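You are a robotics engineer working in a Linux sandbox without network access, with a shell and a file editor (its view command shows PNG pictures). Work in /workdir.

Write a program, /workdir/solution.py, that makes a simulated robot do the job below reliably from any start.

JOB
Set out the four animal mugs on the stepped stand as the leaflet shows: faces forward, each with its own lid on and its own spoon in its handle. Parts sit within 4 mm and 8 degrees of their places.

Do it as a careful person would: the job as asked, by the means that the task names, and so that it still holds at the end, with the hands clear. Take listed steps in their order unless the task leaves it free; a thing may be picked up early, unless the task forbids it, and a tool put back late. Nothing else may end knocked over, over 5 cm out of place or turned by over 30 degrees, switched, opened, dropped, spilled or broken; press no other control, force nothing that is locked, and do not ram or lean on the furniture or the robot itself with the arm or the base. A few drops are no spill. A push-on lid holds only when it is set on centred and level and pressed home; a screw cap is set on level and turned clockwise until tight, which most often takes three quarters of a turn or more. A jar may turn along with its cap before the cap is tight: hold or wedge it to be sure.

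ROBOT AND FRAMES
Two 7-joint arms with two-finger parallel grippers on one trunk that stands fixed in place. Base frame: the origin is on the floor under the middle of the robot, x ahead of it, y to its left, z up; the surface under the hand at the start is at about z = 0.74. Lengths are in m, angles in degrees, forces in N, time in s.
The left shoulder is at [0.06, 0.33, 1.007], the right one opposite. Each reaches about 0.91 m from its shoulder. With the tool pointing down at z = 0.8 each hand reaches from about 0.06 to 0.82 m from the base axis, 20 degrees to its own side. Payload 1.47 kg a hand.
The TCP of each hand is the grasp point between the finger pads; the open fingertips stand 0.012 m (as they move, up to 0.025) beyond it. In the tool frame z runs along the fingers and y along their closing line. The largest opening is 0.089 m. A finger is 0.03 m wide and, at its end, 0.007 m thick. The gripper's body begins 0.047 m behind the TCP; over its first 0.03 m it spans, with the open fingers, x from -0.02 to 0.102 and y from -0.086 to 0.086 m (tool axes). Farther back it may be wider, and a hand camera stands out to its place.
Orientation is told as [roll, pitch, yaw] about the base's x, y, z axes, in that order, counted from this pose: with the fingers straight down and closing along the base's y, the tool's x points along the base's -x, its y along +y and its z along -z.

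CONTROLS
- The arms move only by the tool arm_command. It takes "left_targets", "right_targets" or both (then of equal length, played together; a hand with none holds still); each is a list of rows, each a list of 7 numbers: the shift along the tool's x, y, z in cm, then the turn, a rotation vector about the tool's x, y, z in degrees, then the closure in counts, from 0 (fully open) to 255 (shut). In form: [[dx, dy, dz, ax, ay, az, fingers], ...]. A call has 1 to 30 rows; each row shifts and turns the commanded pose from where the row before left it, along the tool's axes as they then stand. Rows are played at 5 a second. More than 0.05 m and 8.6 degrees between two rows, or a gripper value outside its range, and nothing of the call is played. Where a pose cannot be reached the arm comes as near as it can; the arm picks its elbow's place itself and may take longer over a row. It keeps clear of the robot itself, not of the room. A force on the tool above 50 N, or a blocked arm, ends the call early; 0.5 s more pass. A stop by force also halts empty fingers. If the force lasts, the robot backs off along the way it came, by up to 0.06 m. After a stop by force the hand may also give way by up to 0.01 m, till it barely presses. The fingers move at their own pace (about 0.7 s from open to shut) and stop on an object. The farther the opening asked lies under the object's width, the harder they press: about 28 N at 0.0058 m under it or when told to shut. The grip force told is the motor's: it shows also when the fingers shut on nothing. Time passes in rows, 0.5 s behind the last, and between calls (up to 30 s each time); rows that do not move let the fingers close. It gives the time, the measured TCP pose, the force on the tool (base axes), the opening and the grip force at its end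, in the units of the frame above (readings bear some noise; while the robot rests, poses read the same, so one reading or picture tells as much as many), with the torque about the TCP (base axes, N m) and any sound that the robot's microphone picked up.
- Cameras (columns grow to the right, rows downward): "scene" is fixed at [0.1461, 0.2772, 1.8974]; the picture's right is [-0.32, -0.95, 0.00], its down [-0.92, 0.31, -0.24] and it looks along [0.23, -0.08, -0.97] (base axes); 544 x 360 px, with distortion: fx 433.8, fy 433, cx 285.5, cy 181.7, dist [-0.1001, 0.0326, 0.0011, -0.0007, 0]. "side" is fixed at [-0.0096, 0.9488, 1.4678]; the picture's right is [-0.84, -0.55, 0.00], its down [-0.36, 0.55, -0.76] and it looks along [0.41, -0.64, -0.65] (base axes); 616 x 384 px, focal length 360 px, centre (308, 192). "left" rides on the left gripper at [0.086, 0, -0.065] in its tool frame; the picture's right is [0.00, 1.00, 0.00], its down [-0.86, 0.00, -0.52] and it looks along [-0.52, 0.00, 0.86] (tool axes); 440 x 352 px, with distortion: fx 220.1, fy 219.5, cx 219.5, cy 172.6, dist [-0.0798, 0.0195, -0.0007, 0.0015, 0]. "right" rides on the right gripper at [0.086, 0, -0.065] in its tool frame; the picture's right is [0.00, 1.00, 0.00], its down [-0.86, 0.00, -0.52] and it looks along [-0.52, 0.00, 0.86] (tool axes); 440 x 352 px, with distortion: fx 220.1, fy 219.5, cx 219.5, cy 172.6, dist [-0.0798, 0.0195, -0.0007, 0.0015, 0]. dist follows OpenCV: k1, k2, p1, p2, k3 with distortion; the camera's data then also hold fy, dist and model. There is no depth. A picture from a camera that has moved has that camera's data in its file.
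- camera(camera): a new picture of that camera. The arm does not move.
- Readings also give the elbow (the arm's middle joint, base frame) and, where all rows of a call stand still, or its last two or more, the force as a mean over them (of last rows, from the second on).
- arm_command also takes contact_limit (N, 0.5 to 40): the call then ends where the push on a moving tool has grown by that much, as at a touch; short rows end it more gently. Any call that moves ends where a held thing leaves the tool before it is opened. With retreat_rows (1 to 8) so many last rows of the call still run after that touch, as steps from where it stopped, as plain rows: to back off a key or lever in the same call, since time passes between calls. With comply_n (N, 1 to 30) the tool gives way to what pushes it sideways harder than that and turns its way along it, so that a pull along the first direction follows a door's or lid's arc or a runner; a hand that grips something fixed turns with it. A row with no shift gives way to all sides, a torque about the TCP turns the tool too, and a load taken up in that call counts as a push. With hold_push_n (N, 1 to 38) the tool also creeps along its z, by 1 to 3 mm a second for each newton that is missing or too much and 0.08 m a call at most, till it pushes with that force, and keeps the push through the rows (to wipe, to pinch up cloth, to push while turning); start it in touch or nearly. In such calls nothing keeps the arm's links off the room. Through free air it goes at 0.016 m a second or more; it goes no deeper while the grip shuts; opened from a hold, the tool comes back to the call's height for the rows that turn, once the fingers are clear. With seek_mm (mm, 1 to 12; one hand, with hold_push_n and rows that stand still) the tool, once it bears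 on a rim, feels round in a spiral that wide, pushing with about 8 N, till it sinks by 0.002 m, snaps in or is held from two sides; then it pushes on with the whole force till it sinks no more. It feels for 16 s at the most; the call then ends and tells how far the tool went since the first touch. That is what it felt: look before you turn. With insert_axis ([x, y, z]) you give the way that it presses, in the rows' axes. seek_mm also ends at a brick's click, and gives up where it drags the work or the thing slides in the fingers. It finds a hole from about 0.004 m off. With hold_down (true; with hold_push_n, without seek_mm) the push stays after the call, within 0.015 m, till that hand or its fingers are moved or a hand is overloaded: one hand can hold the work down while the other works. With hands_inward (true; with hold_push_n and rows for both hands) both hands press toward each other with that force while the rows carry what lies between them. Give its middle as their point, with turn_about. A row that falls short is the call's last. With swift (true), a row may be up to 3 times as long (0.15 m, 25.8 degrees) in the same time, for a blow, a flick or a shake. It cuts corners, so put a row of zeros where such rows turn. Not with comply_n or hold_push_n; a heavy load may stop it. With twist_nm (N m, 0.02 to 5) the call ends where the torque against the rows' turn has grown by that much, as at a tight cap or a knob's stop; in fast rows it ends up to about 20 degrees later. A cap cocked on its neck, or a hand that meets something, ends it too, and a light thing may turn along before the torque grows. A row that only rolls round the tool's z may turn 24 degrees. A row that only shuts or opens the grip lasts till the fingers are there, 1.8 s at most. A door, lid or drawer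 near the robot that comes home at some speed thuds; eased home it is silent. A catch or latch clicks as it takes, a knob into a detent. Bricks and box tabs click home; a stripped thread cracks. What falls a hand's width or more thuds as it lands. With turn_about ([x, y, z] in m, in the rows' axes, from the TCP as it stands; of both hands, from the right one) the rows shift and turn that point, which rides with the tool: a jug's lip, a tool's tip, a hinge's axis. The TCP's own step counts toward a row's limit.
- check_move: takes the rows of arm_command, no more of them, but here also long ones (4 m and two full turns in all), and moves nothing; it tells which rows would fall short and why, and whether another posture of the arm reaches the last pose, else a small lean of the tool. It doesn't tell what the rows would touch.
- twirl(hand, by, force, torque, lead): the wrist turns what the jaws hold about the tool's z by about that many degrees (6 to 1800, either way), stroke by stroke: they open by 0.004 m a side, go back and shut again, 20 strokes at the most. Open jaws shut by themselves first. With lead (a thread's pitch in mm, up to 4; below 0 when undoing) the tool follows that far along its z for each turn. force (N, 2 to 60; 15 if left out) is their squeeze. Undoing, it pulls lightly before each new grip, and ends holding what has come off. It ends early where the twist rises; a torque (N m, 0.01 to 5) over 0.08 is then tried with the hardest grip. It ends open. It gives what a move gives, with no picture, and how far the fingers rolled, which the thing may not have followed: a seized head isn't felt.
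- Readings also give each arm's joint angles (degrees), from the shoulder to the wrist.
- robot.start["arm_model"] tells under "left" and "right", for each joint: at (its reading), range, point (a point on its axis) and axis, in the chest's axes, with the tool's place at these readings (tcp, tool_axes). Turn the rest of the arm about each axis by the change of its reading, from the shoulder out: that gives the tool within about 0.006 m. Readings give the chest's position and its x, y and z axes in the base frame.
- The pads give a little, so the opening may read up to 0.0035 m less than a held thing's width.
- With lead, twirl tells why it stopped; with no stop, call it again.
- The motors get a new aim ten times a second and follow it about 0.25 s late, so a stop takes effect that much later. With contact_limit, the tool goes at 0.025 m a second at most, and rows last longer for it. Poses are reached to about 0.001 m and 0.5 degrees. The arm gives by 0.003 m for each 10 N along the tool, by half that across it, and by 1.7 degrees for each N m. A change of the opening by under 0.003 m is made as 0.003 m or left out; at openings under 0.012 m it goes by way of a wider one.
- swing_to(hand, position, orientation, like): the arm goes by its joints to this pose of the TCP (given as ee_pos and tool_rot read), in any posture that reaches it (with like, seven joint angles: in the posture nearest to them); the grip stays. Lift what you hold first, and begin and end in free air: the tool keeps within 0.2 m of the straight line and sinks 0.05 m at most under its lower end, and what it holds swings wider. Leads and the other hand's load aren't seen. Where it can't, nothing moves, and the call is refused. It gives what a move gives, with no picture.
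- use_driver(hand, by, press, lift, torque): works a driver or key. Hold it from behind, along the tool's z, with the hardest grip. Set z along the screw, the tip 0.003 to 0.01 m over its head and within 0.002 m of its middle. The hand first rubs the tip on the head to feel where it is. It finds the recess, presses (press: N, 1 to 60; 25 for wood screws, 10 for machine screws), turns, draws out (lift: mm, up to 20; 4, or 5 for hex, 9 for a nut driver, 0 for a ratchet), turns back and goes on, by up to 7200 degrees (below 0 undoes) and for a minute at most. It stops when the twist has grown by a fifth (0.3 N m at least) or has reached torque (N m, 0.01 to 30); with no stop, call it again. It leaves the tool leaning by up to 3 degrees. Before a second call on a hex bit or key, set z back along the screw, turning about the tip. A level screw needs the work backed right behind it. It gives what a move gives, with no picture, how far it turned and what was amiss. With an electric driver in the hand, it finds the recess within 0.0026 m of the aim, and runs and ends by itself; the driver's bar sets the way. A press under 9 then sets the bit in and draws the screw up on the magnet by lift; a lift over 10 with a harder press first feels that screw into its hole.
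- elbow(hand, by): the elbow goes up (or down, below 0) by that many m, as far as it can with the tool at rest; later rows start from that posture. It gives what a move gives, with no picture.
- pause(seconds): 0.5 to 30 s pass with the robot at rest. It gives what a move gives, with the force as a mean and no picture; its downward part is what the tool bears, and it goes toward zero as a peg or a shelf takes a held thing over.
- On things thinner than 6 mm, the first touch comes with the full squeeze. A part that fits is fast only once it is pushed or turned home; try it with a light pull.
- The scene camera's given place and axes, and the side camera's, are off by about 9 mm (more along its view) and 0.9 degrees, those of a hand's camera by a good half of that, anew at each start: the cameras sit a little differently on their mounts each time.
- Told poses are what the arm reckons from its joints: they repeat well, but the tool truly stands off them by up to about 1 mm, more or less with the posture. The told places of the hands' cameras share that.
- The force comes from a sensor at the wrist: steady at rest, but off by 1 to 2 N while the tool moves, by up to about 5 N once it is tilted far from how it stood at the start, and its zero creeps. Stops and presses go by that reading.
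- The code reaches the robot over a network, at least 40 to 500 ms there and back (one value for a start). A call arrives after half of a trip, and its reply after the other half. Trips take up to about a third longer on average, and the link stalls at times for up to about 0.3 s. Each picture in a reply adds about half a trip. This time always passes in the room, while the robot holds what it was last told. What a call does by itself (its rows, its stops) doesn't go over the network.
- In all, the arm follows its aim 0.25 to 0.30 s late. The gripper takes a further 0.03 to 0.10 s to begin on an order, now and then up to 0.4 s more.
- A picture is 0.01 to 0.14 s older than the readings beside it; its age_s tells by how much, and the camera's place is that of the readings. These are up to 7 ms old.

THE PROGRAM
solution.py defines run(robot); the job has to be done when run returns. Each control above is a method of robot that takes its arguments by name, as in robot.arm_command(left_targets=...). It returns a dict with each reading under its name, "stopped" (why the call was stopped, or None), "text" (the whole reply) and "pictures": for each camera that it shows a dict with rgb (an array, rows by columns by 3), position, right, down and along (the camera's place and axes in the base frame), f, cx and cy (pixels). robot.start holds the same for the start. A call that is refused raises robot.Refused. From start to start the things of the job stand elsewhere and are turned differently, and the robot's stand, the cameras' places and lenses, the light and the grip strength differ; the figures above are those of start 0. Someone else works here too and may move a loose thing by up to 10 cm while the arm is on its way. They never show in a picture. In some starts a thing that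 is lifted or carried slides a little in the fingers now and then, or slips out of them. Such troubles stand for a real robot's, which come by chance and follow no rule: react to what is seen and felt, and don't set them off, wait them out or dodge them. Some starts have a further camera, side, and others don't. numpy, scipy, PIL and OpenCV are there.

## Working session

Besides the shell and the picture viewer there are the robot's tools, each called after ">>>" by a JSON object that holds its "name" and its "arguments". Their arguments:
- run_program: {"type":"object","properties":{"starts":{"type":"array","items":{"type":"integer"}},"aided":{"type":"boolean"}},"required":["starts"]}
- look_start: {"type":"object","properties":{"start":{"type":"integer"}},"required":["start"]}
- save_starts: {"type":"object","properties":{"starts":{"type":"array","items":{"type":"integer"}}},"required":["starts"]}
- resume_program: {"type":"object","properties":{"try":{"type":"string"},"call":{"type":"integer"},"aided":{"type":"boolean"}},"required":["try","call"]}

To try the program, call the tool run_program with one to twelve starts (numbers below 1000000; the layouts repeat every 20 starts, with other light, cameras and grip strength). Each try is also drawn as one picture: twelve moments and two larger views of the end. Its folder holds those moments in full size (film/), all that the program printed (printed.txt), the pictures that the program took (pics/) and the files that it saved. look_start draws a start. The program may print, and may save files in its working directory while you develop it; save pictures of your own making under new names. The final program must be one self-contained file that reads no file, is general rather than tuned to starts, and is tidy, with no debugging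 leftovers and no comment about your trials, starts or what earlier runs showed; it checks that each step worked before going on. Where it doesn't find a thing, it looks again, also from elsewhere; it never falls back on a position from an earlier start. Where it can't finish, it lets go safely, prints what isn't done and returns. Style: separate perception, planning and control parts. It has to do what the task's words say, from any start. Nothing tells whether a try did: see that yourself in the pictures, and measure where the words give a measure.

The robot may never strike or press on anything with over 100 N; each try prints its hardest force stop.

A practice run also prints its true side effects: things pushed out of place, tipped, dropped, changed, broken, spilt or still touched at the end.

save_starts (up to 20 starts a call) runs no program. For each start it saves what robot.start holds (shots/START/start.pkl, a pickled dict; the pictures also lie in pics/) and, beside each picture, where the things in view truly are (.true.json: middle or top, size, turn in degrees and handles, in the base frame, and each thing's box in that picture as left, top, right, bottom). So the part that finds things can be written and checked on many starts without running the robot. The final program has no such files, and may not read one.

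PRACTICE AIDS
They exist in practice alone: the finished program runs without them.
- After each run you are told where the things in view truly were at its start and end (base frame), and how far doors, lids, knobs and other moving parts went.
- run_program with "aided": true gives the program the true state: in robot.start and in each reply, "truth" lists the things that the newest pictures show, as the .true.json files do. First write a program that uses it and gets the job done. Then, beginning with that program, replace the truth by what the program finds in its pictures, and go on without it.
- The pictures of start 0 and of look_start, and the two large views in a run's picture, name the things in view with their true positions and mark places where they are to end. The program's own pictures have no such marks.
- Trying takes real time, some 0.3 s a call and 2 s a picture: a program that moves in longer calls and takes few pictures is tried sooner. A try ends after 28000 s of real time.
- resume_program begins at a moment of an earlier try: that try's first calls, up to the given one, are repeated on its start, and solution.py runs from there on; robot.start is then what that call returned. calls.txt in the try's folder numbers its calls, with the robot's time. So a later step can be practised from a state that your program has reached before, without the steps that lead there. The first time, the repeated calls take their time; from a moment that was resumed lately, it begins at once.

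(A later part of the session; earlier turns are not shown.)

```bash
cd /workdir && cat src/c_planning.py src/d_control.py
```

```text
# =============================================================================
# Planning
# =============================================================================

class Arm:
    """Kinematics of one arm, solved with the upper arm's roll held at zero."""

    def __init__(self, model, chest):
        self.zero = np.radians(model["at"])
        self.limits = np.radians(model["range"]) + np.array([6, -6]) * DEG
        self.limits[3, 0] = 32 * DEG  # the elbow stays bent, so that short moves stay precise
        self.points = np.array(model["point"]) + chest
        self.axes = unit(np.array(model["axis"], float))
        self.cross = np.array([np.cross(np.eye(3), axis) for axis in self.axes])
        self.tool = shift(*(np.array(model["tcp"]) + chest))
        self.tool[:3, :3] = Rotation.from_matrix(np.array(model["tool_axes"]).T).as_matrix()
        self.shoulder = self.points[0]
        self.sense = np.sign(self.axes[0, 2])

    def forward(self, joints):
        """Tool poses, and each joint's point and axis, for rows of joint angles."""
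        moved = np.tile(np.eye(4), (len(joints), 1, 1))
        points, axes = [], []
        for j, (point, axis, cross) in enumerate(zip(self.points, self.axes, self.cross)):
            points.append(carry(moved, point))
            axes.append(moved[:, :3, :3] @ axis)
            angle = (joints[:, j] - self.zero[j])[:, None, None]
            step = np.tile(np.eye(4), (len(joints), 1, 1))
            step[:, :3, :3] += np.sin(angle) * cross + (1 - np.cos(angle)) * (cross @ cross)
            step[:, :3, 3] = point - step[:, :3, :3] @ point
            moved = moved @ step
        return moved @ self.tool, np.stack(points, 1), np.stack(axes, 1)

    def solve(self, poses, seed=None):
        """Joint angles for a stack of tool poses, and which of them are within reach."""
        joints = np.zeros((len(poses), 7))
        if seed is None:
            wrist = carry(poses, np.array([0, 0, -0.247])) - self.shoulder
            bearing = np.arctan2(wrist[:, 1], wrist[:, 0])
            yaw = np.arctan2(-poses[:, 0, 1], poses[:, 1, 1])
            joints[:] = 0, 0.2, 0, 1.9, 0, 1.1, 0
            joints[:, 0] = self.sense * bearing
            joints[:, 6] = self.sense * wrap(np.pi - yaw + bearing)
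        else:
            joints[:] = seed
        miss = np.ones(len(poses))
        busy = np.arange(len(poses))
        for _ in range(25):
            tool, points, axes = self.forward(joints[busy])
            error = np.c_[poses[busy, :3, 3] - tool[:, :3, 3],
                          0.3 * rotvec_of(poses[busy] @ inverse(tool))]
            miss[busy] = np.linalg.norm(error, axis=1)
            rates = np.concatenate([np.cross(axes, tool[:, None, :3, 3] - points), 0.3 * axes], 2)
            rates[:, 2] = 0
            normal = rates.transpose(0, 2, 1) @ rates + 1e-4 * np.eye(6)
            step = (rates @ np.linalg.solve(normal, error[..., None]))[..., 0]
            joints[busy] += step / np.maximum(1, np.abs(step).max(1, keepdims=True) / 0.4)
            busy = busy[miss[busy] > 1e-4]
            if not len(busy):
                break
        if seed is None:
            joints[:, 6] = wrap(joints[:, 6])
        return joints, (miss < 5e-4) & self.allows(joints)

    def allows(self, joints):
        within = ((joints > self.limits[:, 0]) & (joints < self.limits[:, 1])).all(1)
        unfolded = (joints[:, 3] < 166 * DEG) & (joints[:, 5] > 8 * DEG) & (np.abs(joints[:, 4]) < 95 * DEG)
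        return within & unfolded


def hand_points(opening):
    """Points on the hand in the tool frame: the fingers and the bulk behind them."""
    fingers = [finger_points(opening, side) for side in (-1, 1)]
    palm = grid((-0.03, 0, 0.03), (-0.04, -0.02, 0, 0.02, 0.04), (-0.06,))
    camera = grid((0.045, 0.064, 0.083, 0.102), (-0.024, -0.008, 0.008, 0.024), (-0.047, -0.09))
    wrist = [circle(0, 0, z, 0.055, 10) for z in (-0.09, -0.12, -0.16, -0.2, -0.25)]
    return np.vstack([*fingers, palm, camera, *wrist])


def solid_points(kind):
    """Points on the outside of a part, in its frame."""
    points = []
    for frame, half, rounding in SOLIDS[kind]:
        around = circle(0, 0, 0, 1, 16 if half[0] > 0.02 else 8)
        around[:, :2] = np.sign(np.round(around[:, :2], 6)) * (half[:2] - rounding) + around[:, :2] * rounding
        levels = np.linspace(-half[2], half[2], 2 + int(half[2] / 0.012))
        points += [carry(frame, around + z * UP) for z in levels]
    return np.vstack(points)


@dataclass(frozen=True)
class Handling:
    """How a kind of part is handled."""
    width: float  # between the pads
    opening: float  # of the fingers on the way in and out
    draw: float  # straight way up that frees the fingers from it, or it from its holder
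    insert: float  # straight way down into its seat
    stand_off: float  # above the grasp, where the hand looks before it goes in
    hover: float  # above the goal, where it looks before it sets the part down


HANDLING = {"mug": Handling(0.073, WIDE_OPEN, 0.04, 0.012, 0.08, 0.03),
            "lid": Handling(0.017, 0.040, 0.03, 0.014, 0.07, 0.045),
            "askew lid": Handling(0.0155, 0.036, 0.06, 0.015, 0.085, 0.045),
            "upturned lid": Handling(0.077, WIDE_OPEN, 0.06, 0.015, 0.1, 0.04),
            "spoon": Handling(0.0063, 0.028, 0.038, 0.057, 0.06, 0.078),
            "lying spoon": Handling(0.0063, 0.031, 0.055, 0.038, 0.08, 0.05),
            **dict.fromkeys(("face-up mug", "face-down mug"), Handling(0.074, WIDE_OPEN, 0.06, 0.015, 0.1, 0.04))}


@dataclass(eq=False)
class Grasp:
    tool: np.ndarray  # the tool's pose in the part's frame
    cost: float


def grasps_of(kind):
    """The ways to take a part: a spot on it is brought to a spot on the pads. The angles are in degrees."""
    def grasp(spot, yaw, lean, pad, cost):
        tool = shift(*spot) @ turn(z=yaw * DEG) @ turn(y=lean * DEG) @ FINGERS_DOWN @ shift(*-np.array(pad))
        return Grasp(tool, cost + abs(lean) / 12)

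    tip = tip_reach(HANDLING[kind].width)
    leans = (0, -12, 12, -24, 24, -36, 36)
    if kind == "mug":
        return [grasp(0.060 * UP, yaw + side, lean, (0, 0, 0), 0.5 * (side == 0) + abs(yaw) / 60)
                for yaw in range(-50, 51, 10) for side in (180, 0) for lean in leans]
    if kind in ("lid", "askew lid"):
        askew = kind == "askew lid"
        by_knob = [grasp(0.030 * UP, yaw + side, lean, (-np.clip(lean, -36, 36) / 3100, 0, tip - 0.008), abs(yaw) / 12)
                   for yaw in (0, -12, 12) for side in (180, 0) for lean in leans + (-50, 50, -64, 64) * askew]
        by_faces = [Grasp(turn(z=(ears + way) * DEG) @ shift(0.023, 0, 0.007) @ turn(y=-90 * DEG) @ turn(z=side * DEG)
                          @ shift(z=-tip), 3 + abs(way - 90) / 40)
                    for ears in (0, 180) for way in range(50, 131, 10) for side in (90, -90)]
        return by_knob + by_faces * askew
    if kind == "spoon":
        hiding = 6  # from this lean on, the fingers hide ever more of the stem from the camera
        return [grasp(0.095 * UP, side, lean, (0, 0, tip - 0.012), 0.3 * (side == 180) + max(0, lean / hiding - 1))
                for side in (180, 0) for lean in leans + (-6, 6, -18, 18, -30, 30, -44, 44)]
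    # To stand a lying part up, the hand leans toward its top, and grips with the pads' lowest corners.
    if kind == "lying spoon":
        holds = ((0, 0), (-0.02, 0), (-0.04, 0), (0.01, 24), (0.01, 36), (0.01, 45))
        return [grasp((0, y, 0.0033), 90 * side, lean * side, (-0.0135 * side * (lean > 0), 0, tip - 0.0018),
                      -lean / 12) for side in (1, -1) for y, lean in holds]
    if kind == "upturned lid":
        height, holds = 0.025, [(0, lean) for lean in (-20, 0, 28, 38, 48, 58)]
    else:
        height, holds = MUG_RADIUS, ((-0.01, -20), (-0.01, 0), (0, 0), (0.007, 34), (0.007, 45), (0.007, 56))
    halfway = 42  # from this lean, it leans about as far to the other side at the end
    across = [grasp((0, y, height), 90 * side, lean * side, (-0.005 * side * np.sign(lean), 0, tip - 0.009),
                    (abs(lean - halfway) - abs(lean)) / 12) for side in (1, -1) for y, lean in holds]
    spins = (0, -30, 30, -60, 60, 90) if kind == "upturned lid" else (0,)
    return [Grasp(LID_LAID @ turn(z=spin * DEG) @ inverse(LID_LAID) @ hold.tool, hold.cost + abs(spin) / 10)
            for spin in spins for hold in across]


def raised(tools, height):
    """Tool poses that are moved up as steeply as they can be without moving across the pads."""
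    poses, across = tools.copy(), tools[..., :3, 1]
    poses[..., :3, 3] += height * unit(UP - across[..., 2:] * across)
    return poses


@dataclass
class Transfer:
    side: str
    grasp: Grasp
    goal: np.ndarray
    cost: float


def look_pose(target, yaw, elevation, distance, pitch=0.0):
    """The tool pose whose camera sees the target along yaw and down by elevation; pitch lifts the fingers."""
    camera = turn(z=yaw) @ turn(y=elevation + CAMERA_TILT - 90 * DEG) @ FINGERS_DOWN @ CAMERA_ON_TOOL
    camera[:3, 3] = target
    return camera @ shift(z=-distance) @ turn(x=-pitch) @ inverse(CAMERA_ON_TOOL)


def tool_pose(x, y, z, yaw, lean=0):
    """A tool pose with the fingers down or leaning toward the camera; the angles are in degrees."""
    return upright(x, y, z, yaw * DEG) @ turn(y=lean * DEG) @ FINGERS_DOWN


# Where each hand waits while the other works, and from where it overlooks the table, high above all on it.
PARKING = {"left": tool_pose(0.22, 0.68, 1.13, 200), "right": tool_pose(0.22, -0.66, 1.13, 150)}
OVERVIEWS = {
    "right": [tool_pose(0.30, -0.08, 1.18, 0, 3), tool_pose(0.42, 0.05, 1.18, -90, 6),
              tool_pose(0.55, -0.22, 1.2, 180, 26), tool_pose(0.50, 0.02, 1.2, 180, 26)],
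    "left": [tool_pose(0.30, 0.26, 1.18, 20, 3), tool_pose(0.30, 0.58, 1.18, 5, 3),
             tool_pose(0.55, 0.64, 1.2, 180, 26), tool_pose(0.55, 0.40, 1.2, 180, 26),
             tool_pose(0.50, 0.15, 1.2, 180, 26), tool_pose(0.42, -0.05, 1.18, 130, 26)],
}


@dataclass
class Sight:
    """A wish for a view; see look_pose. `slack` is the play in yaw, and the subject does not count as in the way."""
    target: np.ndarray
    yaw: float
    elevation: float
    distance: float
    pitch: float = 0.0
    slack: float = 40 * DEG
    subject: tuple = None


class Planner:
    TRAVEL_GAP = 0.022
    GRASP_GAP = 0.003

    def __init__(self, world, arms):
        self.world, self.arms = world, arms

    def rate(self, side, part, grasps, pose, rise):
        """What each grasp costs with the part at a pose and up to `rise` above it; inf if it is no good."""
        arm = self.arms[side]
        tools = pose @ np.array([g.tool for g in grasps])
        low, good = arm.solve(tools)
        high, reached = arm.solve(raised(tools, rise), low)
        lean = np.arccos(np.clip(-tools[:, 2, 2], -1, 1))
        good &= reached & (lean < 70 * DEG) & (np.abs(tools[:, 2, 1]) < np.sin(50 * DEG))
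        cost = np.full(len(grasps), np.inf)
        if good.any():
            handling, others = HANDLING[part.kind], self.world.known([part])
            gap, lowest = 1.0, 0.005 * (part.kind == "lying spoon")  # the fingers all but touch what it lies on
            for opening, heights in ((handling.opening, np.linspace(lowest, rise, 3)), (handling.width, (lowest,))):
                for z in heights:
                    gap = np.minimum(gap, clearance(carry(raised(tools[good], z), hand_points(opening)), others))
            stretch = np.maximum(0, 1 - np.minimum(low, high)[good, 3] / (62 * DEG))
            wound = np.maximum(0, np.abs(low[good, 6]) / (150 * DEG) - 1)
            cramped = np.maximum(0, 1 - gap / 0.015)
            flat = np.maximum(0, lean[good] / (56 * DEG) - 1)
            cost[good] = np.where(gap > self.GRASP_GAP, 6 * stretch + 15 * (wound + flat) + 5 * cramped ** 2, np.inf)
        return cost

    def rate_pick(self, side, part, grasps, pose):
        return self.rate(side, part, grasps, pose, self.draw_of(part.kind, pose))

    def rate_place(self, side, part, grasps, pose):
        return self.rate(side, part, grasps, pose, max(HANDLING[part.kind].insert, HANDLING[part.kind].draw))

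    @staticmethod
    def draw_of(kind, pose):
        """How far a part is lifted straight up; a spoon sits deeper in a handle than in the block."""
        seated = kind == "spoon" and pose[2, 3] > TABLE + LOW_STEP
        return HANDLING[kind].insert if seated else HANDLING[kind].draw

    def above(self, side, tool, least, wish):
        """A pose `wish` above the tool's; at the arm's limit, one that is lower or nearer the shoulder."""
        arm = self.arms[side]
        inward = unit((arm.shoulder - tool[:3, 3]) * (1, 1, 0))
        steps = grid(np.linspace(max(wish, least), least, 4), (0, 0.25, 0.5, -0.25))
        poses = np.array([shift(*(z * UP + k * (z - least) * inward)) @ tool for z, k in steps])
        good = arm.solve(poses)[1]
        return poses[np.argmax(good)] if good.any() else poses[-1]

    def transfer(self, part, goals, handicaps):
        """The best way to bring a part to one of the goals, or else to a spot from where that can be done."""
        grasps = grasps_of(part.kind)
        own = np.array([g.cost for g in grasps])
        picks = {s: own + self.rate_pick(s, part, grasps, part.pose) for s in self.arms}
        if not np.isfinite(list(picks.values())).any() or (part.kind in FALLEN and self.pinned(part)):
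            raise NoWay(f"no way to take the {part}")
        places = {s: np.array([self.rate_place(s, part, grasps, goal) for goal in goals]) for s in self.arms}
        options = [Transfer(s, grasps[np.argmin(costs)], goal,
                            costs.min() + handicaps[s] + 3 * tilt_of(goal @ part.laid))
                   for s in self.arms for goal, costs in zip(goals, picks[s] + places[s])]
        best = min(options, key=lambda option: option.cost)
        if not np.isfinite(best.cost):
            best = self.relay(part, grasps, picks, {s: own + places[s].min(0) for s in self.arms}) or best
        if not np.isfinite(best.cost):
            raise NoWay(f"no way to bring the {part} to its place")
        return best

    def pinned(self, part):
        """Whether a mug would be in the way of lifting a part straight up."""
        points = carry(part.pose, np.vstack([piece.points for piece in shape_of(part.kind, part.animal).pieces]))
        lifted = points + np.arange(0.006, 0.07, 0.006)[:, None, None] * UP
        return clearance(lifted, self.world.mugs_around(part), table=False).min() < -0.004

    def aside_goals(self, part):
        """Where a part can be put out of the way, or be let go so that it comes upright."""
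        if part.kind == "spoon":
            return self.world.empty_sockets()
        if part.kind == "lying spoon":
            return [seat @ turn(z=yaw * DEG) @ inverse(SPOON_LAID)
                    for seat in self.world.empty_sockets()[:2] for yaw in range(0, 360, 30)]
        ends = {"askew lid": [np.eye(4), lid_on_edge(50 * DEG), lid_on_edge(50 * DEG) @ turn(z=np.pi)],
                "upturned lid": [lid_on_edge(50 * DEG), lid_on_edge(65 * DEG)]}.get(part.kind, [np.eye(4)])
        poses = [pose for side in self.arms for pose in self.resting_poses(part, [side])]
        return [pose @ end @ inverse(part.laid) for end in ends for pose in poses]

    def free_spots(self, part):
        """Spots where a part can wait: empty handles for a spoon, else room amid the things on the table."""
        others = self.world.known([part])
        if part.kind == "spoon":
            return np.array([seat[:3, 3] for seat in self.world.empty_handles()]).reshape(-1, 3)
        corners = np.array(self.world.first_spots + self.world.spots(), np.float32)
        outline = cv2.convexHull(corners)
        spots = grid(*(np.arange(lo, hi, 0.03) for lo, hi in zip(corners.min(0), corners.max(0))), [TABLE])
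        spots = spots[[cv2.pointPolygonTest(outline, (float(x), float(y)), False) > 0 for x, y, _ in spots]]
        room = np.vstack([circle(0, 0, z, r, 12) for z in (0.012, 0.06) for r in (0.015, 0.045)])
        return spots[clearance(spots[:, None] + room, others, table=False) > 0.03]

    def resting_poses(self, part, sides):
        """Level poses at a few free spots that the given arms reach with ease."""
        spots = self.free_spots(part)
        strain = sum(np.abs(np.linalg.norm((spots - self.arms[s].shoulder)[:, :2], axis=1) - 0.45) for s in sides)
        easiest = spots[np.argsort(strain)[:12]]
        return [upright(*spot, yaw * DEG) for spot in easiest[::1 + len(easiest) // 5] for yaw in range(0, 360, 60)]

    def relay(self, part, grasps, picks, places):
        """A transfer to a spot on the table from where one of the arms can finish."""
        options = []
        for first, second in itertools.product(self.arms, repeat=2):
            ins = [i for i in np.argsort(picks[first])[:4] if np.isfinite(picks[first][i])]
            outs = [i for i in np.argsort(places[second])[:4] if np.isfinite(places[second][i])]
            for pose in self.resting_poses(part, (first, second)) if ins and outs else []:
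                down = picks[first][ins] + self.rate_place(first, part, [grasps[i] for i in ins], pose)
                on = places[second][outs] + self.rate_pick(second, part, [grasps[i] for i in outs], pose)
                options.append(Transfer(first, grasps[ins[np.argmin(down)]], pose, down.min() + on.min()))
        return min(options, key=lambda option: option.cost, default=None)

    def viewpoints(self, sight, handicaps):
        """Arms and free poses with a clear sight of the target, the most like the wish first."""
        changes = grid(np.linspace(-sight.slack, sight.slack, 9), np.array([0, 10, 20, 30, -10]) * DEG,
                       (0, 0.04, 0.09, 0.15))
        poses = np.array([look_pose(sight.target, sight.yaw + a, sight.elevation + e, sight.distance + d, sight.pitch)
                          for a, e, d in changes])
        good = clearance(carry(poses, hand_points(WIDE_OPEN)), self.world.known()) > 0.028
        costs = np.abs(changes) @ (1, 1.5, 6)
        if sight.subject is not None:
            eyes = (poses @ CAMERA_ON_TOOL)[:, None, None, :3, 3]
            ends = np.vstack([circle(*sight.target, 0.03, 6), sight.target])[:, None]
            lines = ends + (eyes - ends) * np.linspace(0.05, 0.8, 30)[:, None]
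            blocked = (clearance(lines, self.world.known(sight.subject), table=False) < 0.002).mean(1)
            good &= blocked < 0.5
            costs += 4 * blocked
        options = [(costs[i] + handicap / 5, side, poses[i]) for side, handicap in handicaps.items()
                   for i in np.flatnonzero(good & self.arms[side].solve(poses)[1])]
        return [option[1:] for option in sorted(options, key=lambda option: option[0])]

    def route(self, side, start, joints, goal, points, without=(), stride=70 * DEG):
        """A low, clear way: straight up, swings by the joints of up to a stride each, straight down to the goal.

        Returns the tool poses at its corners, each with the joints that it is swung to
        or None for a straight move.
        """
        arm, things = self.arms[side], self.world.known(without)
        goal_joints, reached = arm.solve(goal[None])
        if not reached[0]:
            raise Setback(f"the {side} arm cannot reach that pose")

        def gap_of(poses):
            return clearance(carry(poses, points), things).min()

        def exits(pose, seed):
            """Poses above a pose, to or from which a straight move is clear."""
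            inward = unit((arm.shoulder - pose[:3, 3]) * (1, 1, 0))
            steps = grid((0, 0.02, 0.04, 0.06, 0.09, 0.12, 0.16, 0.2, 0.25, 0.3), (0, 0.3, -0.3))
            poses = np.array([shift(*(z * (UP + k * inward))) @ pose for z, k in steps])
            solved, good = arm.solve(poses, seed)
            least = min(gap_of(pose[None]) - 0.001, 0.012)
            found = {}
            for (z, _), via, angles in zip(steps[good], poses[good], solved[good]):
                if z not in found and gap_of(blend(pose, via, np.linspace(0, 1, 2 + int(z / 0.02)))) > least:
                    found[z] = z, via, angles
            return list(found.values()) or [(0.0, pose, seed)]

        def swing(a, b):
            count = 3 + int(np.abs((b - a) * (1, 1, 1, 1, 0.4, 0.4, 0.25)).max() / 0.035)
            return arm.forward(np.linspace(a, b, count))[0]

        best = None
        pairs = itertools.product(exits(start, joints), exits(goal, goal_joints[0]))
        for out, into in sorted(pairs, key=lambda pair: pair[0][0] + pair[1][0]):
            gap = gap_of(swing(out[2], into[2]))
            if best is None or gap > best[0]:
                best = gap, [out, into]
            if gap > self.TRAVEL_GAP:
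                break
        gap, (out, into) = best
        stops = [out[2], into[2]]
        if gap < self.TRAVEL_GAP:
            for lean, bend in ((-15, 115), (-35, 125)):
                between = (out[2] + into[2]) / 2
                between[1:6] = np.array([lean, 0, bend, 0, 180 + lean - bend]) * DEG
                detour = min(gap_of(swing(out[2], between)), gap_of(swing(between, into[2])))
                if detour > gap:
                    gap, stops = detour, [out[2], between, into[2]]
        if gap < 0.008:
            raise Setback(f"no clear way for the {side} hand")
        corners = [(out[1], None)] if out[0] else []
        for a, b in zip(stops, stops[1:]):
            legs = np.linspace(a, b, 2 + int(np.abs((b - a) * (1, 1, 1, 1, 0.5, 0.5, 0.5)).max() / stride))[1:]
            corners += zip(arm.forward(legs)[0], legs)
        corners[-1] = into[1], into[2]
        return corners + ([(goal, None)] if into[0] else [])


# =============================================================================
# Control
# =============================================================================

class Hand:
    """One arm and its gripper. Rows continue from the commanded pose, so that is tracked."""

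    def __init__(self, robot, side):
        self.robot, self.side = robot, side
        self.reply = robot.start
        self.aim = self.pose
        self.counts = 0
        self.parked = False

    def reading(self, name):
        return self.reply[f"{self.side}_{name}"]

    @property
    def pose(self):
        pose = shift(*self.reading("ee_pos"))
        pose[:3, :3] = Rotation.from_euler("xyz", self.reading("tool_rot"), degrees=True).as_matrix()
        return pose @ FINGERS_DOWN

    @property
    def joints(self):
        return np.radians(self.reading("joint angles"))

    @property
    def width(self):
        return self.reading("grip_width")

    def call(self, control, **arguments):
        try:
            self.reply = getattr(self.robot, control)(**arguments)
        except self.robot.Refused as refusal:
            raise Refusal(f"the {self.side} arm refused {control}: {refusal}") from None
        return self.reply["stopped"]

    def settle(self):
        self.call("pause", seconds=0.5)

    def rows_to(self, goal, stride):
        distance, angle = apart(self.aim, goal)
        count = int(max(distance / stride, angle / (8 * DEG))) + 1
        poses = blend(self.aim, goal, np.linspace(0, 1, count + 1))
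        steps = inverse(poses[:-1]) @ poses[1:]
        return np.c_[100 * steps[:, :3, 3], np.degrees(rotvec_of(steps)), np.full(count, self.counts)].tolist()

    def slide(self, goal, stride=0.03, touch=None, rest=True):
        """Moves straight to a pose. With `touch` (N) it ends at a contact; tells whether it met one."""
        rows = self.rows_to(goal, stride) + [[0, 0, 0, 0, 0, 0, self.counts]] * (2 if rest else 0)
        limit = {"contact_limit": touch} if touch else {}
        self.parked = False
        for first in range(0, len(rows), 30):
            stopped = self.call("arm_command", **{f"{self.side}_targets": rows[first:first + 30]}, **limit)
            if stopped:
                self.settle()
                self.aim = self.on_line(goal)
                if touch and "force" in stopped:
                    return True
                raise Setback(f"the {self.side} hand was stopped: {stopped}")
        self.arrive(goal)
        return False

    def on_line(self, goal):
        """Where the commanded pose lies after a stop: on its line, as far along as the tool got."""
        way = (goal - self.aim)[:3, 3]
        share = np.clip((self.pose - self.aim)[:3, 3] @ way / max(way @ way, 1e-9), 0, 1)
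        aim = blend(self.aim, goal, [share])[0]
        distance, angle = apart(aim, self.pose)
        return aim if distance < 0.002 and angle < 1.5 * DEG else self.pose

    def arrive(self, goal):
        self.aim = goal
        distance, angle = apart(goal, self.pose)
        if distance > 0.008 or angle > 4 * DEG:
            self.settle()
            distance, angle = apart(goal, self.pose)
            if distance > 0.005 or angle > 3 * DEG:
                self.aim = self.pose
                raise Setback(f"the {self.side} hand fell short of its pose")

    def swing(self, goal, joints):
        orientation = Rotation.from_matrix((goal @ FINGERS_DOWN)[:3, :3]).as_euler("xyz", degrees=True)
        self.parked = False
        stopped = self.call("swing_to", hand=self.side, position=goal[:3, 3].tolist(),
                            orientation=orientation.tolist(), like=np.degrees(joints).tolist())
        if stopped:
            self.settle()
            self.aim = self.pose
            raise Setback(f"the {self.side} hand was stopped: {stopped}")
        self.arrive(goal)

    def follow(self, corners):
        """Goes along a planned route and comes to rest."""
        for pose, joints in corners:
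            if joints is None:
                self.slide(pose, stride=0.04, rest=False)
            else:
                self.swing(pose, joints)
        self.settle()

    def set_opening(self, opening):
        counts = int(round(255 * (1 - opening / WIDE_OPEN)))
        if counts != self.counts:
            self.counts = counts
            self.call("arm_command", **{f"{self.side}_targets": [[0, 0, 0, 0, 0, 0, counts]]})

    def picture(self):
        return self.robot.camera(camera=self.side)["pictures"][self.side]
```

```bash
cd /workdir && sed -n 430,928p src/b_perception.py
```

```text
        self.views, self.low = views, np.array(low)
        self.size = tuple(int(n) for n in (np.array(high) - low) / self.CELL)
        self.spots = self.low + self.CELL * np.indices(self.size).T
        self.weights = [view.legible * ~view.silhouette(masked, 2) for view in views]
        self.layers = {}

    def layer(self, tint, height):
        if (tint, height) not in self.layers:
            cells = np.array([[self.CELL, 0, self.low[0]], [0, self.CELL, self.low[1]], [0, 0, 1]])
            total = 0
            for view, weight in zip(self.views, self.weights):
                homography = view.level(height) @ cells
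                ahead = np.indices(self.size).T @ homography[2, :2] + homography[2, 2] > 0.03
                weighted = np.dstack([view.tints[tint] * weight, weight])
                total += ahead[..., None] * cv2.warpPerspective(weighted, homography, self.size,
                                                                flags=cv2.INTER_LINEAR | cv2.WARP_INVERSE_MAP)
            self.layers[tint, height] = total[..., 0] / np.maximum(total[..., 1], 0.5)
        return self.layers[tint, height]

    def gather(self, layer, points, yaw):
        """For each spot, the layer's mean over the points as they lie around that spot."""
        cells = np.round(carry(turn(z=yaw), points)[:, :2] / self.CELL).astype(int)
        half = np.abs(cells).max()
        kernel = np.zeros((2 * half + 1,) * 2, np.float32)
        np.add.at(kernel, (half + cells[:, 1], half + cells[:, 0]), 1 / len(cells))
        return cv2.filter2D(layer, -1, kernel, borderType=cv2.BORDER_CONSTANT)

    def scores(self, template, yaws, level=TABLE):
        """How well a template matches, for each yaw and spot."""
        return np.array([sum(weight * self.gather(self.layer(tint, level + points[0, 2]), points, yaw)
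                             for tint, weight, points in template) for yaw in yaws])

    def peaks(self, scores, yaws, count, level=TABLE, allowed=None):
        """The best few poses, well apart from each other, with their scores."""
        best, found = scores.max(0), []
        if allowed is not None:
            best[~allowed] = -np.inf
        for _ in range(count):
            row, column = np.unravel_index(best.argmax(), best.shape)
            if best[row, column] > 0:
                spot = self.spots[row, column]
                found.append((best[row, column], upright(*spot, level, yaws[scores[:, row, column].argmax()])))
                best[np.linalg.norm(self.spots - spot, axis=2) < 0.03] = -np.inf
        return found


# --- Finding a part that has come to rest at any angle -----------------------

# Half of a part's cross-section, from its foot to its top: radius, height and whether the next stretch is glazed.
PROFILES = {"lid": [(0, 0, False), (PLUG_RADIUS, 0, False), (PLUG_RADIUS, PLUG_HEIGHT, True),
                    (LID_RADIUS, PLUG_HEIGHT, True), (LID_RADIUS, LID_EDGE, True), (KNOB_RADIUS, 0.018, True),
                    (KNOB_RADIUS, KNOB_TOP, True), (0, KNOB_TOP, True)]}


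def patches_of(kind):
    """A part's round body as small patches: their middles, their outward areas, and which of them are glazed."""
    middles, areas, glazed = [], [], []
    for (r0, z0, own), (r1, z1, _) in zip(PROFILES[kind], PROFILES[kind][1:]):
        rings = 1 + int(np.hypot(r1 - r0, z1 - z0) / 0.011)
        for share in (np.arange(rings) + 0.5) / rings:
            radius = r0 + share * (r1 - r0)
            around = circle(0, 0, 0, 1, 4 + int(radius / 0.002))
            middles.append(around * radius + (z0 + share * (z1 - z0)) * UP)
            areas.append((around * (z1 - z0) - (r1 - r0) * UP) * 2 * np.pi * radius / rings / len(around))
            glazed += [own] * len(around)
    return np.vstack(middles), np.vstack(areas), np.array(glazed)


def evidence(view, part, others, against):
    """Maps of how much each pixel speaks for a part's glaze, and for its pale side; a wrong tint counts against."""
    rings = [Thing("ring", pose=t.pose @ shift(*RINGS[part.animal])) for t in others if t.kind == "stand"]
    alike = [t for t in others if t.animal == part.animal or (part.animal, t.sort) == ("koala", "mug")]
    weight = ~view.silhouette(rings + alike, 1) * (1 - 0.6 * view.silhouette(t for t in others if t.kind == "leaflet"))
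    tint, pale = view.tints[tint_of(part.kind, part.animal)], view.tints["pale"]
    bare = ~view.silhouette([t for t in others if t.animal], 1)  # elsewhere the part may be hidden
    maps = [tint * weight - against * (1 - tint) * bare, (0.3 * pale - against * (1 - pale)) * bare]
    return np.dstack(maps).astype(np.float32) * view.legible[..., None]


def likely_poses(views, part, others, middle, tribes=24, size=100):
    """Poses around a middle in which a part's round body covers its tint well, the best first.

    Each is the best of a tribe of random poses that starts out with another attitude and is bred by selection.
    """
    points, areas, glazed = patches_of(part.sort)
    maps, random = [evidence(view, part, others, 0.8) for view in views], np.random.default_rng(0)
    spots = middle + random.normal(0, 0.016, (tribes * size, 3))
    spiral = np.c_[np.arccos(np.linspace(0.96, -0.96, tribes)), 137.5 * DEG * np.arange(tribes)]
    turns = Rotation.from_euler("xz", spiral.repeat(size, 0))
    for play in 0.75 ** np.arange(8):
        turns = turns * Rotation.from_rotvec(random.normal(0, 0.15 * play, spots.shape))
        spots = spots + random.normal(0, 0.008 * play, spots.shape)
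        poses = np.tile(np.eye(4), (len(spots), 1, 1))
        poses[:, :3, :3], poses[:, :3, 3] = turns.as_matrix(), spots - turns.apply(points.mean(0))
        placed = carry(poses, points)
        scores = -0.2 * len(views) * np.abs(clearance(placed[:, ::3], others)).clip(0.005)  # it rests on something
        for view, image in zip(views, maps):
            facing = np.maximum(turns.inv().apply(unit(view.pose[:3, 3] - spots)) @ areas.T, 0)
            seen = sample(cv2.GaussianBlur(image, (0, 0), 1 + 4 * play), view.project(placed))
            scores += (facing * np.where(glazed, seen[..., 0], seen[..., 1])).sum(1)
        ranks = np.argsort(-scores.reshape(tribes, size)) + size * np.arange(tribes)[:, None]
        parents = ranks[:, np.arange(size) % 8].ravel()
        spots, turns = spots[parents], turns[parents]
    return poses[sorted(ranks[:, 0], key=lambda best: -scores[best])]


def lid_kind_at(pose):
    """The kind of thing that a lid at a pose is, by how it can be taken, and that thing's pose."""
    tilt = tilt_of(pose)
    if tilt < 4 * DEG and abs(pose[2, 3] - TABLE) < 0.003:
        return "lid", upright(*pose[:2, 3], TABLE, yaw_of(pose))
    if tilt < 120 * DEG:
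        return "askew lid", pose
    return "upturned lid", pose @ turn(z=np.arctan2(pose[2, 0], -pose[2, 1])) @ inverse(LID_LAID)


# --- Which side of a lid is its front ----------------------------------------

# The marks on the front of the ears: how far they stand out, their half width and half height,
# and how they differ from the glaze in the logarithms of red, green and blue.
MARKS = {"frog": (0.0052, 0.003, 0.004, (0, -1.6, 0)), "bunny": (0.004, 0.003, 0.004, (0, 1.4, 1.4)),
         "fox": (0.0045, 0.003, 0.004, (0, 0, 1.0)), "koala": (0.0061, 0.001, 0.003, (2.0, 2.0, 2.0))}
UNSEEN_MARKS = 0.55  # between a front's strength and a back's


def mark_strengths(view, lid, others):
    """How clearly each ear in sight bears a mark on the side that is turned to the camera; 1 is clear."""
    depth, width, height, contrast = MARKS[lid.animal]
    side = np.sign(carry(inverse(lid.pose), view.pose[:3, 3])[1])
    middle, flanks = grid((-0.3, 0.3), [0], (-0.4, 0, 0.4)), grid((-1.6, 1.6), [0], (-0.4, 0, 0.4))
    patches = grid(np.linspace(-0.0008, 0.0008, 5), [0], (-0.001, 0, 0.001))[:, None] + np.vstack(
        [middle, flanks]) * (width, 0, height)
    strengths = []
    for x in (-0.0284, 0.0284):
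        points = carry(lid.pose, (patches + (x, side * depth, 0.022)).reshape(-1, 3))
        pixels = view.project(points).reshape(len(patches), -1, 2)
        if sample(view.free, pixels).min() > 0.99 and not hidden_by(
                [t for t in others if t is not lid], points, view.pose[:3, 3], -0.001).any():
            shade = np.log(sample(view.rgb, pixels) + 4) @ contrast
            strengths.append((shade[:, :6].mean(1) - shade[:, 6:].mean(1)).max())
    return strengths


# --- Keeping the world up to date --------------------------------------------

def glaze_share(views, part, others):
    """The share of the part's visible surface that has its own tint."""
    own = seen = 0
    for view in views:
        eye = view.pose[:3, 3]
        ahead = [t for t in others if t is not part and (t.kind, part.kind) != ("stand", "mug")
                 and np.linalg.norm(t.pose[:3, 3] - eye) < np.linalg.norm(part.pose[:3, 3] - eye) + 0.02]
        hollow = [carry(inverse(view.pose) @ part.pose, circle(0, 0, MUG_HEIGHT, MUG_BORE, 24))] * (part.kind == "mug")
        weights = view.legible * (view.silhouette([part]) & ~view.silhouette(ahead) & ~view.cover(hollow))
        own, seen = own + (weights * view.tints[tint_of(part.kind, part.animal)]).sum(), seen + weights.sum()
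    return (own + 10) / (seen + 20)


def handle_merit(views, mug, others, angle=0.0, span=0.001):
    """How well edges and tint bear out a handle at an angle from the believed one; None if that is out of sight."""
    handle = Thing("handle", mug.animal, mug.pose @ turn(z=angle))
    others = [t for t in others if t is not mug] + [Thing("body", mug.animal, mug.pose)]
    views = [view for view in views if len(outline(view, handle, others)[0]) > 30]
    rim, own, seen = carry(handle.pose, circle(TUBE_X, 0, TUBE_TOP, (TUBE_RADIUS + TUBE_BORE) / 2, 12)), 0, 4
    for view in views:
        pixels = view.project(rim)[None]
        weights = sample(view.legible, pixels)[0] * ~hidden_by(others, rim, view.pose[:3, 3], 0)
        own, seen = own + weights @ sample(view.tints[mug.animal], pixels)[0], seen + weights.sum()
    offsets = grid(spread(span, 0.001), spread(span, 0.001), [0])
    return edge_scores(views, handle, others, offsets).max() + 0.3 * own / seen if views else None


def best_views(views, thing, count):
    """The views that show most of the thing."""
    sizes = [len(outline(view, thing)[0]) for view in views]
    return [views[i] for i in np.argsort(sizes)[::-1][:count] if sizes[i] > 10]


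class Perception:
    """Finds and measures the things of a world in views."""
    FACING_ROBOT = np.arange(-134, -45, 2) * DEG
    LEAST_MATCH = {"mug": 0.33, "face-up mug": 0.33, "face-down mug": 0.33, "handle": 0.22, "lid": 0.28,
                   "spoon": 0.12, "lying spoon": 0.25, "stand": 0.4, "block": 0.21, **dict.fromkeys(LOOSE_LIDS, 0.3)}
    LEAST_MERIT = {"lying spoon": 0.4, "block": 0.2}  # of edges and tints together

    def __init__(self, world):
        self.world = world
        self.cameras = {"left": Camera(), "right": Camera()}
        self.table = None  # its outline

    def match(self, views, thing, span=0.0):
        """How well the pictures' edges bear the thing out, within a span of its pose: 0 by chance, 1 at best."""
        offsets = grid(spread(span, 0.001), spread(span, 0.001), [0])
        return edge_scores(views, thing, self.world.known(), offsets).max()

    def shows(self, views, thing):
        """Whether the thing, or a mug or lid on it, is seen where it is believed to be."""
        if thing.kind == "spoon":
            return self.shows_spoon(views, thing)
        if thing.kind == "mug" and self.lacks_handle(views, thing):
            return False
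        return self.match(views, thing, 0.003) > self.LEAST_MATCH[thing.kind] or any(
            self.shows(views, rider) for rider in self.world.riders(thing) if rider.kind != "spoon")

    def shows_spoon(self, views, spoon):
        """Whether one of the views shows both a spoon's edges and its tint; a pale tint needs clearer edges."""
        least = max(self.LEAST_MATCH[spoon.kind], 0.22 * (tint_of(spoon.kind, spoon.animal) == "pale"))
        return any(self.match([view], spoon, 0.003) > least and glaze_share([view], spoon, self.world.known()) > 0.27
                   for view in views)

    def lacks_handle(self, views, mug):
        """Whether the views that show the place of a mug's handle well enough show no handle there."""
        merits = [handle_merit([view], mug, self.world.known(), span=0.002) for view in views]
        return max((merit for merit in merits if merit is not None), default=1.0) < self.LEAST_MATCH["handle"]

    def turn_to_handle(self, views, mug):
        """Turns a mug about its axis if its handle clearly shows at another side; tells whether it did."""
        others, angles = self.world.known(), np.arange(3, 360, 3) * DEG
        least = 0.2 + max(handle_merit(views, mug, others) or 0, 0.15)
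        if least > 0.75:
            return False
        merits = [handle_merit(views, mug, others, angle) or 0 for angle in angles]
        if max(merits) > least:
            mug.pose = mug.pose @ turn(z=angles[np.argmax(merits)])
        return max(merits) > least

    def belies(self, view, thing):
        """Whether a view shows enough of a thing's place to tell that it is not there."""
        return len(outline(view, thing, self.world.known())[0]) > 40 and self.match([view], thing, 0.003) < 0.16

    def refine(self, views, thing, doubts, span, turns):
        """Fits a standing thing within a span of its believed pose, turned by one of the turns; gives its match."""
        views, others = best_views(views, thing, 5), self.world.known()
        if not views:
            return 0.0
        step = max(0.001, min(apart(view.pose, thing.pose)[0] / view.focal for view in views))
        offsets = grid(*(spread(min(span, 3 * doubt), step) for doubt in doubts[:2]), [0]) @ thing.pose[:3, :3].T
        if thing.kind == "lid":
            align(views, thing, others, offsets, [0], doubts[0])
            fit(views, {thing: UNTURNED}, others, reaches=(2,))
            offsets = np.zeros((1, 3))
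        align(views, thing, others, offsets, turns if doubts[5] > DEG else [0], doubts[0])
        fit(views, {thing: PROPPED if thing.kind in LOOSE_LIDS else doubts}, others)
        return self.match(views, thing)

    def register(self, views, thing):
        """For a thing on display, shifts the display to where the views show the stand: their errors then cancel."""
        if self.world.on_display(thing):
            self.measure(views, self.world.stand, UNTURNED)

    def measure(self, views, thing, doubts=STANDING):
        """Corrects the pose of a standing thing; tells whether it is there."""
        self.register(views, thing)
        before = thing.pose
        self.refine(views, thing, doubts, 0.006, range(-12, 13, 3))
        if thing.kind == "mug" and doubts is STANDING and self.turn_to_handle(best_views(views, thing, 3), thing):
            self.refine(views, thing, doubts, 0.003, range(-3, 4))
        found, after, thing.pose = self.shows(views, thing), thing.pose, before
        if found:
            self.world.move(thing, after)
        return found

    def measure_mouth(self, view, mug):
        """Corrects the place of a mug by its handle's mouth, which a lid does not hide."""
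        self.register([view], mug)
        mouth = Thing("mouth", mug.animal, mug.pose)
        fit([view], {mouth: UNTURNED}, self.world.known([mug]), reaches=(3, 2, 1.5, 1.5))
        self.world.move(mug, mouth.pose)

    def measure_nudge(self, views, mug, spoon):
        """Corrects the pose of a mug that a spoon may have turned or shifted on its way in."""
        self.register(views, mug)
        handle, others = Thing("filled handle", mug.animal, mug.pose), self.world.known([mug, spoon])
        align(views, handle, others, spread(0.004, 0.001)[:, None] * mug.pose[:3, 0], range(-8, 9))
        fit(views, {handle: NUDGED}, others)
        self.world.move(mug, handle.pose)

    def recognise(self, views, thing):
        """Whether the thing is still there; one that stands bare and free is measured too."""
        if thing.kind in ("spoon", "stand") or (thing.kind == "mug" and self.world.riders(thing)):
            return self.shows(views, thing)
        return self.measure(views, thing)

    def fit_held(self, view, part, tool, span=0.005):
        """Fits a held part around its believed pose; a mug or a lid is sought up to a span across the pads."""
        others, pivot = self.world.known(), carry(inverse(part.pose), tool[:3, 3])
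        if part.kind in ("mug", "lid"):
            offsets = grid(spread(span, 0.001), spread(0.001, 0.001), spread(0.016, 0.001)) @ tool[:3, :3].T
            align([view], part, others, offsets, range(-9, 10, 3))
            fit([view], {part: HELD}, others, reaches=(5, 4, 3, 2, 1.5), pivot=pivot)
        else:
            doubts = HELD_EDGE_ON if part.kind == "spoon" else HELD
            fit([view], {part: doubts}, others, reaches=(4, 3, 2, 1.5), pivot=pivot)

    def measure_held(self, view, part, tool):
        """Corrects the pose of a held part, which may have slid between the pads, a mug as far as their ends."""
        found = [(self.LEAST_MATCH[part.kind], part.pose)]
        for slid, span in ((0, 0.005), (0.017, 0.015))[:2 if part.kind == "mug" else 1]:
            part.pose = shift(*(slid * tool[:3, 2])) @ found[0][1]
            self.fit_held(view, part, tool, span)
            if part.kind == "mug" and self.turn_to_handle([view], part):
                self.fit_held(view, part, tool)
            found.append((self.match([view], part), part.pose))
            if found[-1][0] > 0.48:
                break
        part.pose = max(found, key=lambda pair: pair[0])[1]

    def choose(self, views, thing, peaks, span=0.01):
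        """Gives the thing the pose, out of those that its tints suggest, that fits best, if any does; and its merit."""
        found = [(self.LEAST_MERIT.get(thing.kind, 0.3), None)]
        turns = range(0, 180, 4) if thing.kind == "lid" else range(-12, 13, 2)
        peaks = sorted(peaks, key=lambda peak: -peak[0])[:6]
        for score, thing.pose in peaks:
            if score > 0.6 * peaks[0][0]:
                match = self.refine(views, thing, STANDING, span, turns)
                if match > 0.6 * self.LEAST_MATCH.get(thing.kind, 0) and (
                        not thing.animal or self.shows(best_views(views, thing, 5), thing)):
                    found.append((np.sqrt(match * min(score, 1)), thing.pose))
        merit, thing.pose = max(found, key=lambda pair: pair[0])
        return 0.0 if thing.pose is None else merit

    def on_table(self, chart, margin):
        mask = np.zeros(chart.spots.shape[:2], np.uint8)
        cv2.fillConvexPoly(mask, ((self.table - chart.low) / chart.CELL).round().astype(np.int32), 1)
        return cv2.distanceTransform(mask, cv2.DIST_L2, 3) * chart.CELL > margin

    def room(self, chart, thing, level, gap=0.022):
        """The spots within the arms' reach where a thing could rest at a level without being inside another."""
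        points, others = np.insert(chart.spots, 2, level, axis=2)[:, :, None], self.world.known([thing])
        near = np.linalg.norm(points[..., :2] - self.world.shoulders[:, :2], axis=3).min(2) < ARM_REACH
        borne = self.on_table(chart, 0.01) if level == TABLE else clearance(points, others, table=False) < 0.003
        return near & borne & (clearance(points + 0.03 * UP, others, table=False) > gap)

    def find_table(self, views):
        chart = Chart(views)
        wood = cv2.morphologyEx((chart.layer("wood", TABLE) > 0.5).astype(np.uint8), cv2.MORPH_OPEN, np.ones((3, 3)))
        joined = cv2.morphologyEx(wood, cv2.MORPH_CLOSE, np.ones((9, 9)))
        count, labels, sizes, _ = cv2.connectedComponentsWithStats(joined)
        if count < 2:
            raise Setback("the table is not in sight")
        top = chart.spots[labels == 1 + np.argmax(sizes[1:, cv2.CC_STAT_AREA])]
        self.table = cv2.boxPoints(cv2.minAreaRect(top.astype(np.float32)))

    def find_stand(self, views):
        """Finds the stand, and by it roughly how cameras sit that are not calibrated yet."""
        stand, chart, yaws = self.world.stand, Chart(views), np.arange(0, 360, 4) * DEG
        cameras = [camera for camera in self.cameras.values() if not camera.calibrated]
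        for _, stand.pose in chart.peaks(chart.scores(template_of("stand", None), yaws), yaws, 1,
                                         allowed=self.on_table(chart, 0.08)):
            fit(views, {stand: STANDING}, cameras=cameras, reaches=(10, 8, 6, 4, 3, 2))
            if self.match(views, stand) < 0.25:
                stand.pose = None
                for camera in cameras:
                    camera.mount = np.eye(4)

    def find_backdrop(self, views, thing):
        """Finds the leaflet or the carton, which the hands have to keep clear of."""
        chart = Chart(views, masked=self.world.known())
        scores = chart.scores(template_of(thing.kind, None), self.FACING_ROBOT)
        self.choose(views, thing, chart.peaks(scores, self.FACING_ROBOT, 2, allowed=self.on_table(chart, 0.06)))

    def find_part(self, views, part, spot=None):
        """Finds a mug or a lid, anywhere or around a spot; gives the merit of its pose. A lid may be on its mug."""
        mug, lid = (self.world.part(kind, part.animal) for kind in ("mug", "lid"))
        chart = Chart(views, spot)
        rests = [(level, self.room(chart, part, level)) for level in (TABLE, TABLE + LOW_STEP, TABLE + HIGH_STEP)]
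        if part is lid and mug.pose is not None:
            rests.append((mug.pose[2, 3] + LID_SEAT, np.linalg.norm(chart.spots - mug.pose[:2, 3], axis=2) < 0.008))
        elif part is lid and spot is not None:
            rests += [(level + LID_SEAT, room) for level, room in rests]
        template, yaws = template_of(part.kind, part.animal), np.arange(0, 1 if part is lid else 360, 10) * DEG
        peaks = [peak for level, room in rests if room.any()
                 for peak in chart.peaks(chart.scores(template, yaws, level), yaws, 4, level, room)]
        if part is mug and lid.pose is not None and lid.pose[2, 3] > TABLE + HIGH_STEP + 0.001:
            peaks = [(1.0, lid.pose @ shift(z=-LID_SEAT) @ turn(z=yaw * DEG)) for yaw in (0, 180, -24, 24, 156, 204)]
        return self.choose(views, part, peaks)

    def find_spoons(self, views):
        """Finds the block by its row of spoons, and which spoon stands where in it."""
        block, spoons = self.world.block, [t for t in self.world.missing() if t.kind == "spoon"]
        chart = Chart(views, masked=self.world.known([block]))
        singles = [chart.scores(template_of("spoon", p.animal), [0], TABLE + SOCKET_FLOOR)[0] for p in spoons]
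        sockets = grid(SOCKETS, [0], [0])

        def seating(pose):
            """For a block at a pose: each spoon, the socket that suits it best, and how well."""
            cells = (carry(pose, sockets)[None, :, :2] - chart.low) / chart.CELL
            fits = np.array([sample(cv2.dilate(single, np.ones((3, 3))), cells)[0] for single in singles]).clip(0)
            return [(spoons[i], SOCKETS[j], fits[i, j]) for i, j in zip(*linear_sum_assignment(-np.sqrt(fits)))]

        if block.pose is None:
            any_spoon = np.sqrt(np.max(singles, axis=0).clip(0))
            scores = np.array([chart.gather(any_spoon, sockets, yaw) for yaw in self.FACING_ROBOT])
            peaks = [(np.mean([np.sqrt(seat[2]) for seat in seating(pose)]) ** 2, pose) for _, pose in chart.peaks(
                scores, self.FACING_ROBOT, 12, allowed=self.room(chart, block, TABLE))]
            if not self.choose(views, block, peaks, span=0.006):
                return
        for spoon, socket, score in seating(block.pose):
            spoon.pose = block.pose @ shift(socket, 0, SOCKET_FLOOR) @ turn(x=SPOON_LEAN)
            if score < 0.12 or not self.shows(views, spoon):
                spoon.pose = None

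    def find_in_handles(self, views, spoon):
        for spoon.pose in self.world.empty_handles():
            if self.match(views, spoon, 0.002) > 2 * self.LEAST_MATCH["spoon"] and self.shows(views, spoon):
                return
        spoon.pose = None

    def find_lying_spoon(self, views, spoon, spot):
        chart, yaws = Chart(views, spot, masked=self.world.known()), np.arange(0, 360, 10) * DEG
        scores = chart.scores(template_of(spoon.kind, spoon.animal), yaws)
        peaks = chart.peaks(scores, yaws, 4, allowed=self.room(chart, spoon, TABLE, 0.004))
        merit = self.choose(views, spoon, peaks)
        if merit and not self.shows_spoon(views, spoon):
            spoon.pose = None
        return merit

    def find_fallen(self, views, sorts=PART_KINDS, spot=None):
        """Finds missing mugs and spoons of the given sorts that have fallen over, anywhere or around a spot."""
        for part in [thing for thing in self.world.missing() if thing.kind in {"mug", "spoon"} & set(sorts)]:
            found, find = [], self.find_lying_spoon if part.kind == "spoon" else self.find_part
            for lying in (self.world.part(kind, part.animal) for kind in FALLEN if FALLEN[kind][0] == part.kind):
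                found.append((find(views, lying, spot), lying, lying.pose))
                lying.pose = None
            _, lying, lying.pose = max(found, key=lambda option: option[0])

    def hiding_places(self, views, part, count=4):
        """The places on the table, or on the things on it, with most of a part's tint that nothing explains."""
        chart, others = Chart([]), self.world.known()
        spots = chart.spots[::2, ::2][self.on_table(chart, 0)[::2, ::2]]
        places = np.array([np.insert(spots, 2, TABLE + z, axis=1) for z in np.arange(0.012, 0.17, 0.008)])
        gaps, found = clearance(places[:, :, None], others), []
        scores = ((gaps > 0.004) & (gaps < 0.035)) * sum(
            sample(cv2.GaussianBlur(evidence(view, part, others, 0.25)[..., 0], (0, 0), 8), view.project(places))
            for view in views)
        while len(found) < count and scores.max() > 0.1:
            found.append(places[np.unravel_index(scores.argmax(), scores.shape)])
            scores[np.linalg.norm(places - found[-1], axis=2) < 0.065] = 0
        return found

    def find_loose_lid(self, views, lid, middle):
        """Finds a lid at any angle in close views of a place; tells whether it is there."""
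        others, offsets = self.world.known(), grid(*[spread(0.01, 0.002)] * 3)
        found = []
        for start in [*likely_poses(views, lid, others, middle)[:16], shift(*(middle - 0.012 * UP))]:
            body = Thing("earless lid", lid.animal, start)
            align(views, body, others, offsets, [0])
            fit(views, {body: LOOSE}, others, reaches=(6, 5, 4, 3, 2, 1.5))
            found.append((self.match(views, body), body.pose))
            if found[-1][0] > 0.45:
                break
        whole = Thing("askew lid", lid.animal, max(found, key=lambda pair: pair[0])[1])
        align(views, whole, others, np.zeros((1, 3)), range(0, 180, 6))
        fit(views, {whole: LOOSE}, others)
        if not self.shows(views, whole) or glaze_share(views, whole, others) < 0.15:
            return False
        kind, pose = lid_kind_at(whole.pose)
        self.world.part(kind, lid.animal).pose = pose
        return True

    def lies_level(self, views, lid):
        loose = Thing("askew lid", lid.animal, lid.pose)
        fit(best_views(views, lid, 5), {loose: LOOSE}, self.world.known([lid]), reaches=(5, 4, 3, 2, 1.5))
        return tilt_of(loose.pose) < 5 * DEG and abs((loose.pose - lid.pose)[2, 3]) < 0.0035

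    def find_missing(self, views, spot=None):
        """Looks in the views for whatever has no known place, anywhere or around a spot."""
        world = self.world
        if self.table is None:
            self.find_table(views)
        if world.stand.pose is None:
            self.find_stand(views)
        for thing in (world.leaflet, world.carton):
            if thing.pose is None:
                self.find_backdrop(views, thing)
        for kind, animal in itertools.product(("lid", "mug"), ("frog", "bunny", "fox", "koala")):
            part = world.part(kind, animal)
            if part in world.missing() and self.find_part(views, part, spot) and kind == "lid":
                if self.cameras["left"].calibrated and not self.lies_level(views, part):
                    part.pose = None
        for thing in world.missing():
            if thing.kind == "spoon" and world.block.pose is not None:
                self.find_in_handles(views, thing)
        if any(thing.kind == "spoon" for thing in world.missing()):
            self.find_spoons(views)

    def calibrate(self, views):
        """Fits the cameras' mounts together with the things that have clear edges, and drops what does not fit."""
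        world = self.world
        things = [t for t in world.known() if t.kind in ("stand", "mug", "lid")]
        fit(views, {t: STANDING for t in things}, world.known(), list(self.cameras.values()),
            reaches=(5, 3, 2, 1.5, 1.5))
        for camera in self.cameras.values():
            camera.calibrated = True
        for thing in things:
            if thing.animal and not self.shows(best_views(views, thing, 5), thing):
                thing.pose = None
        if world.block.pose is not None:
            self.measure(views, world.block)
```

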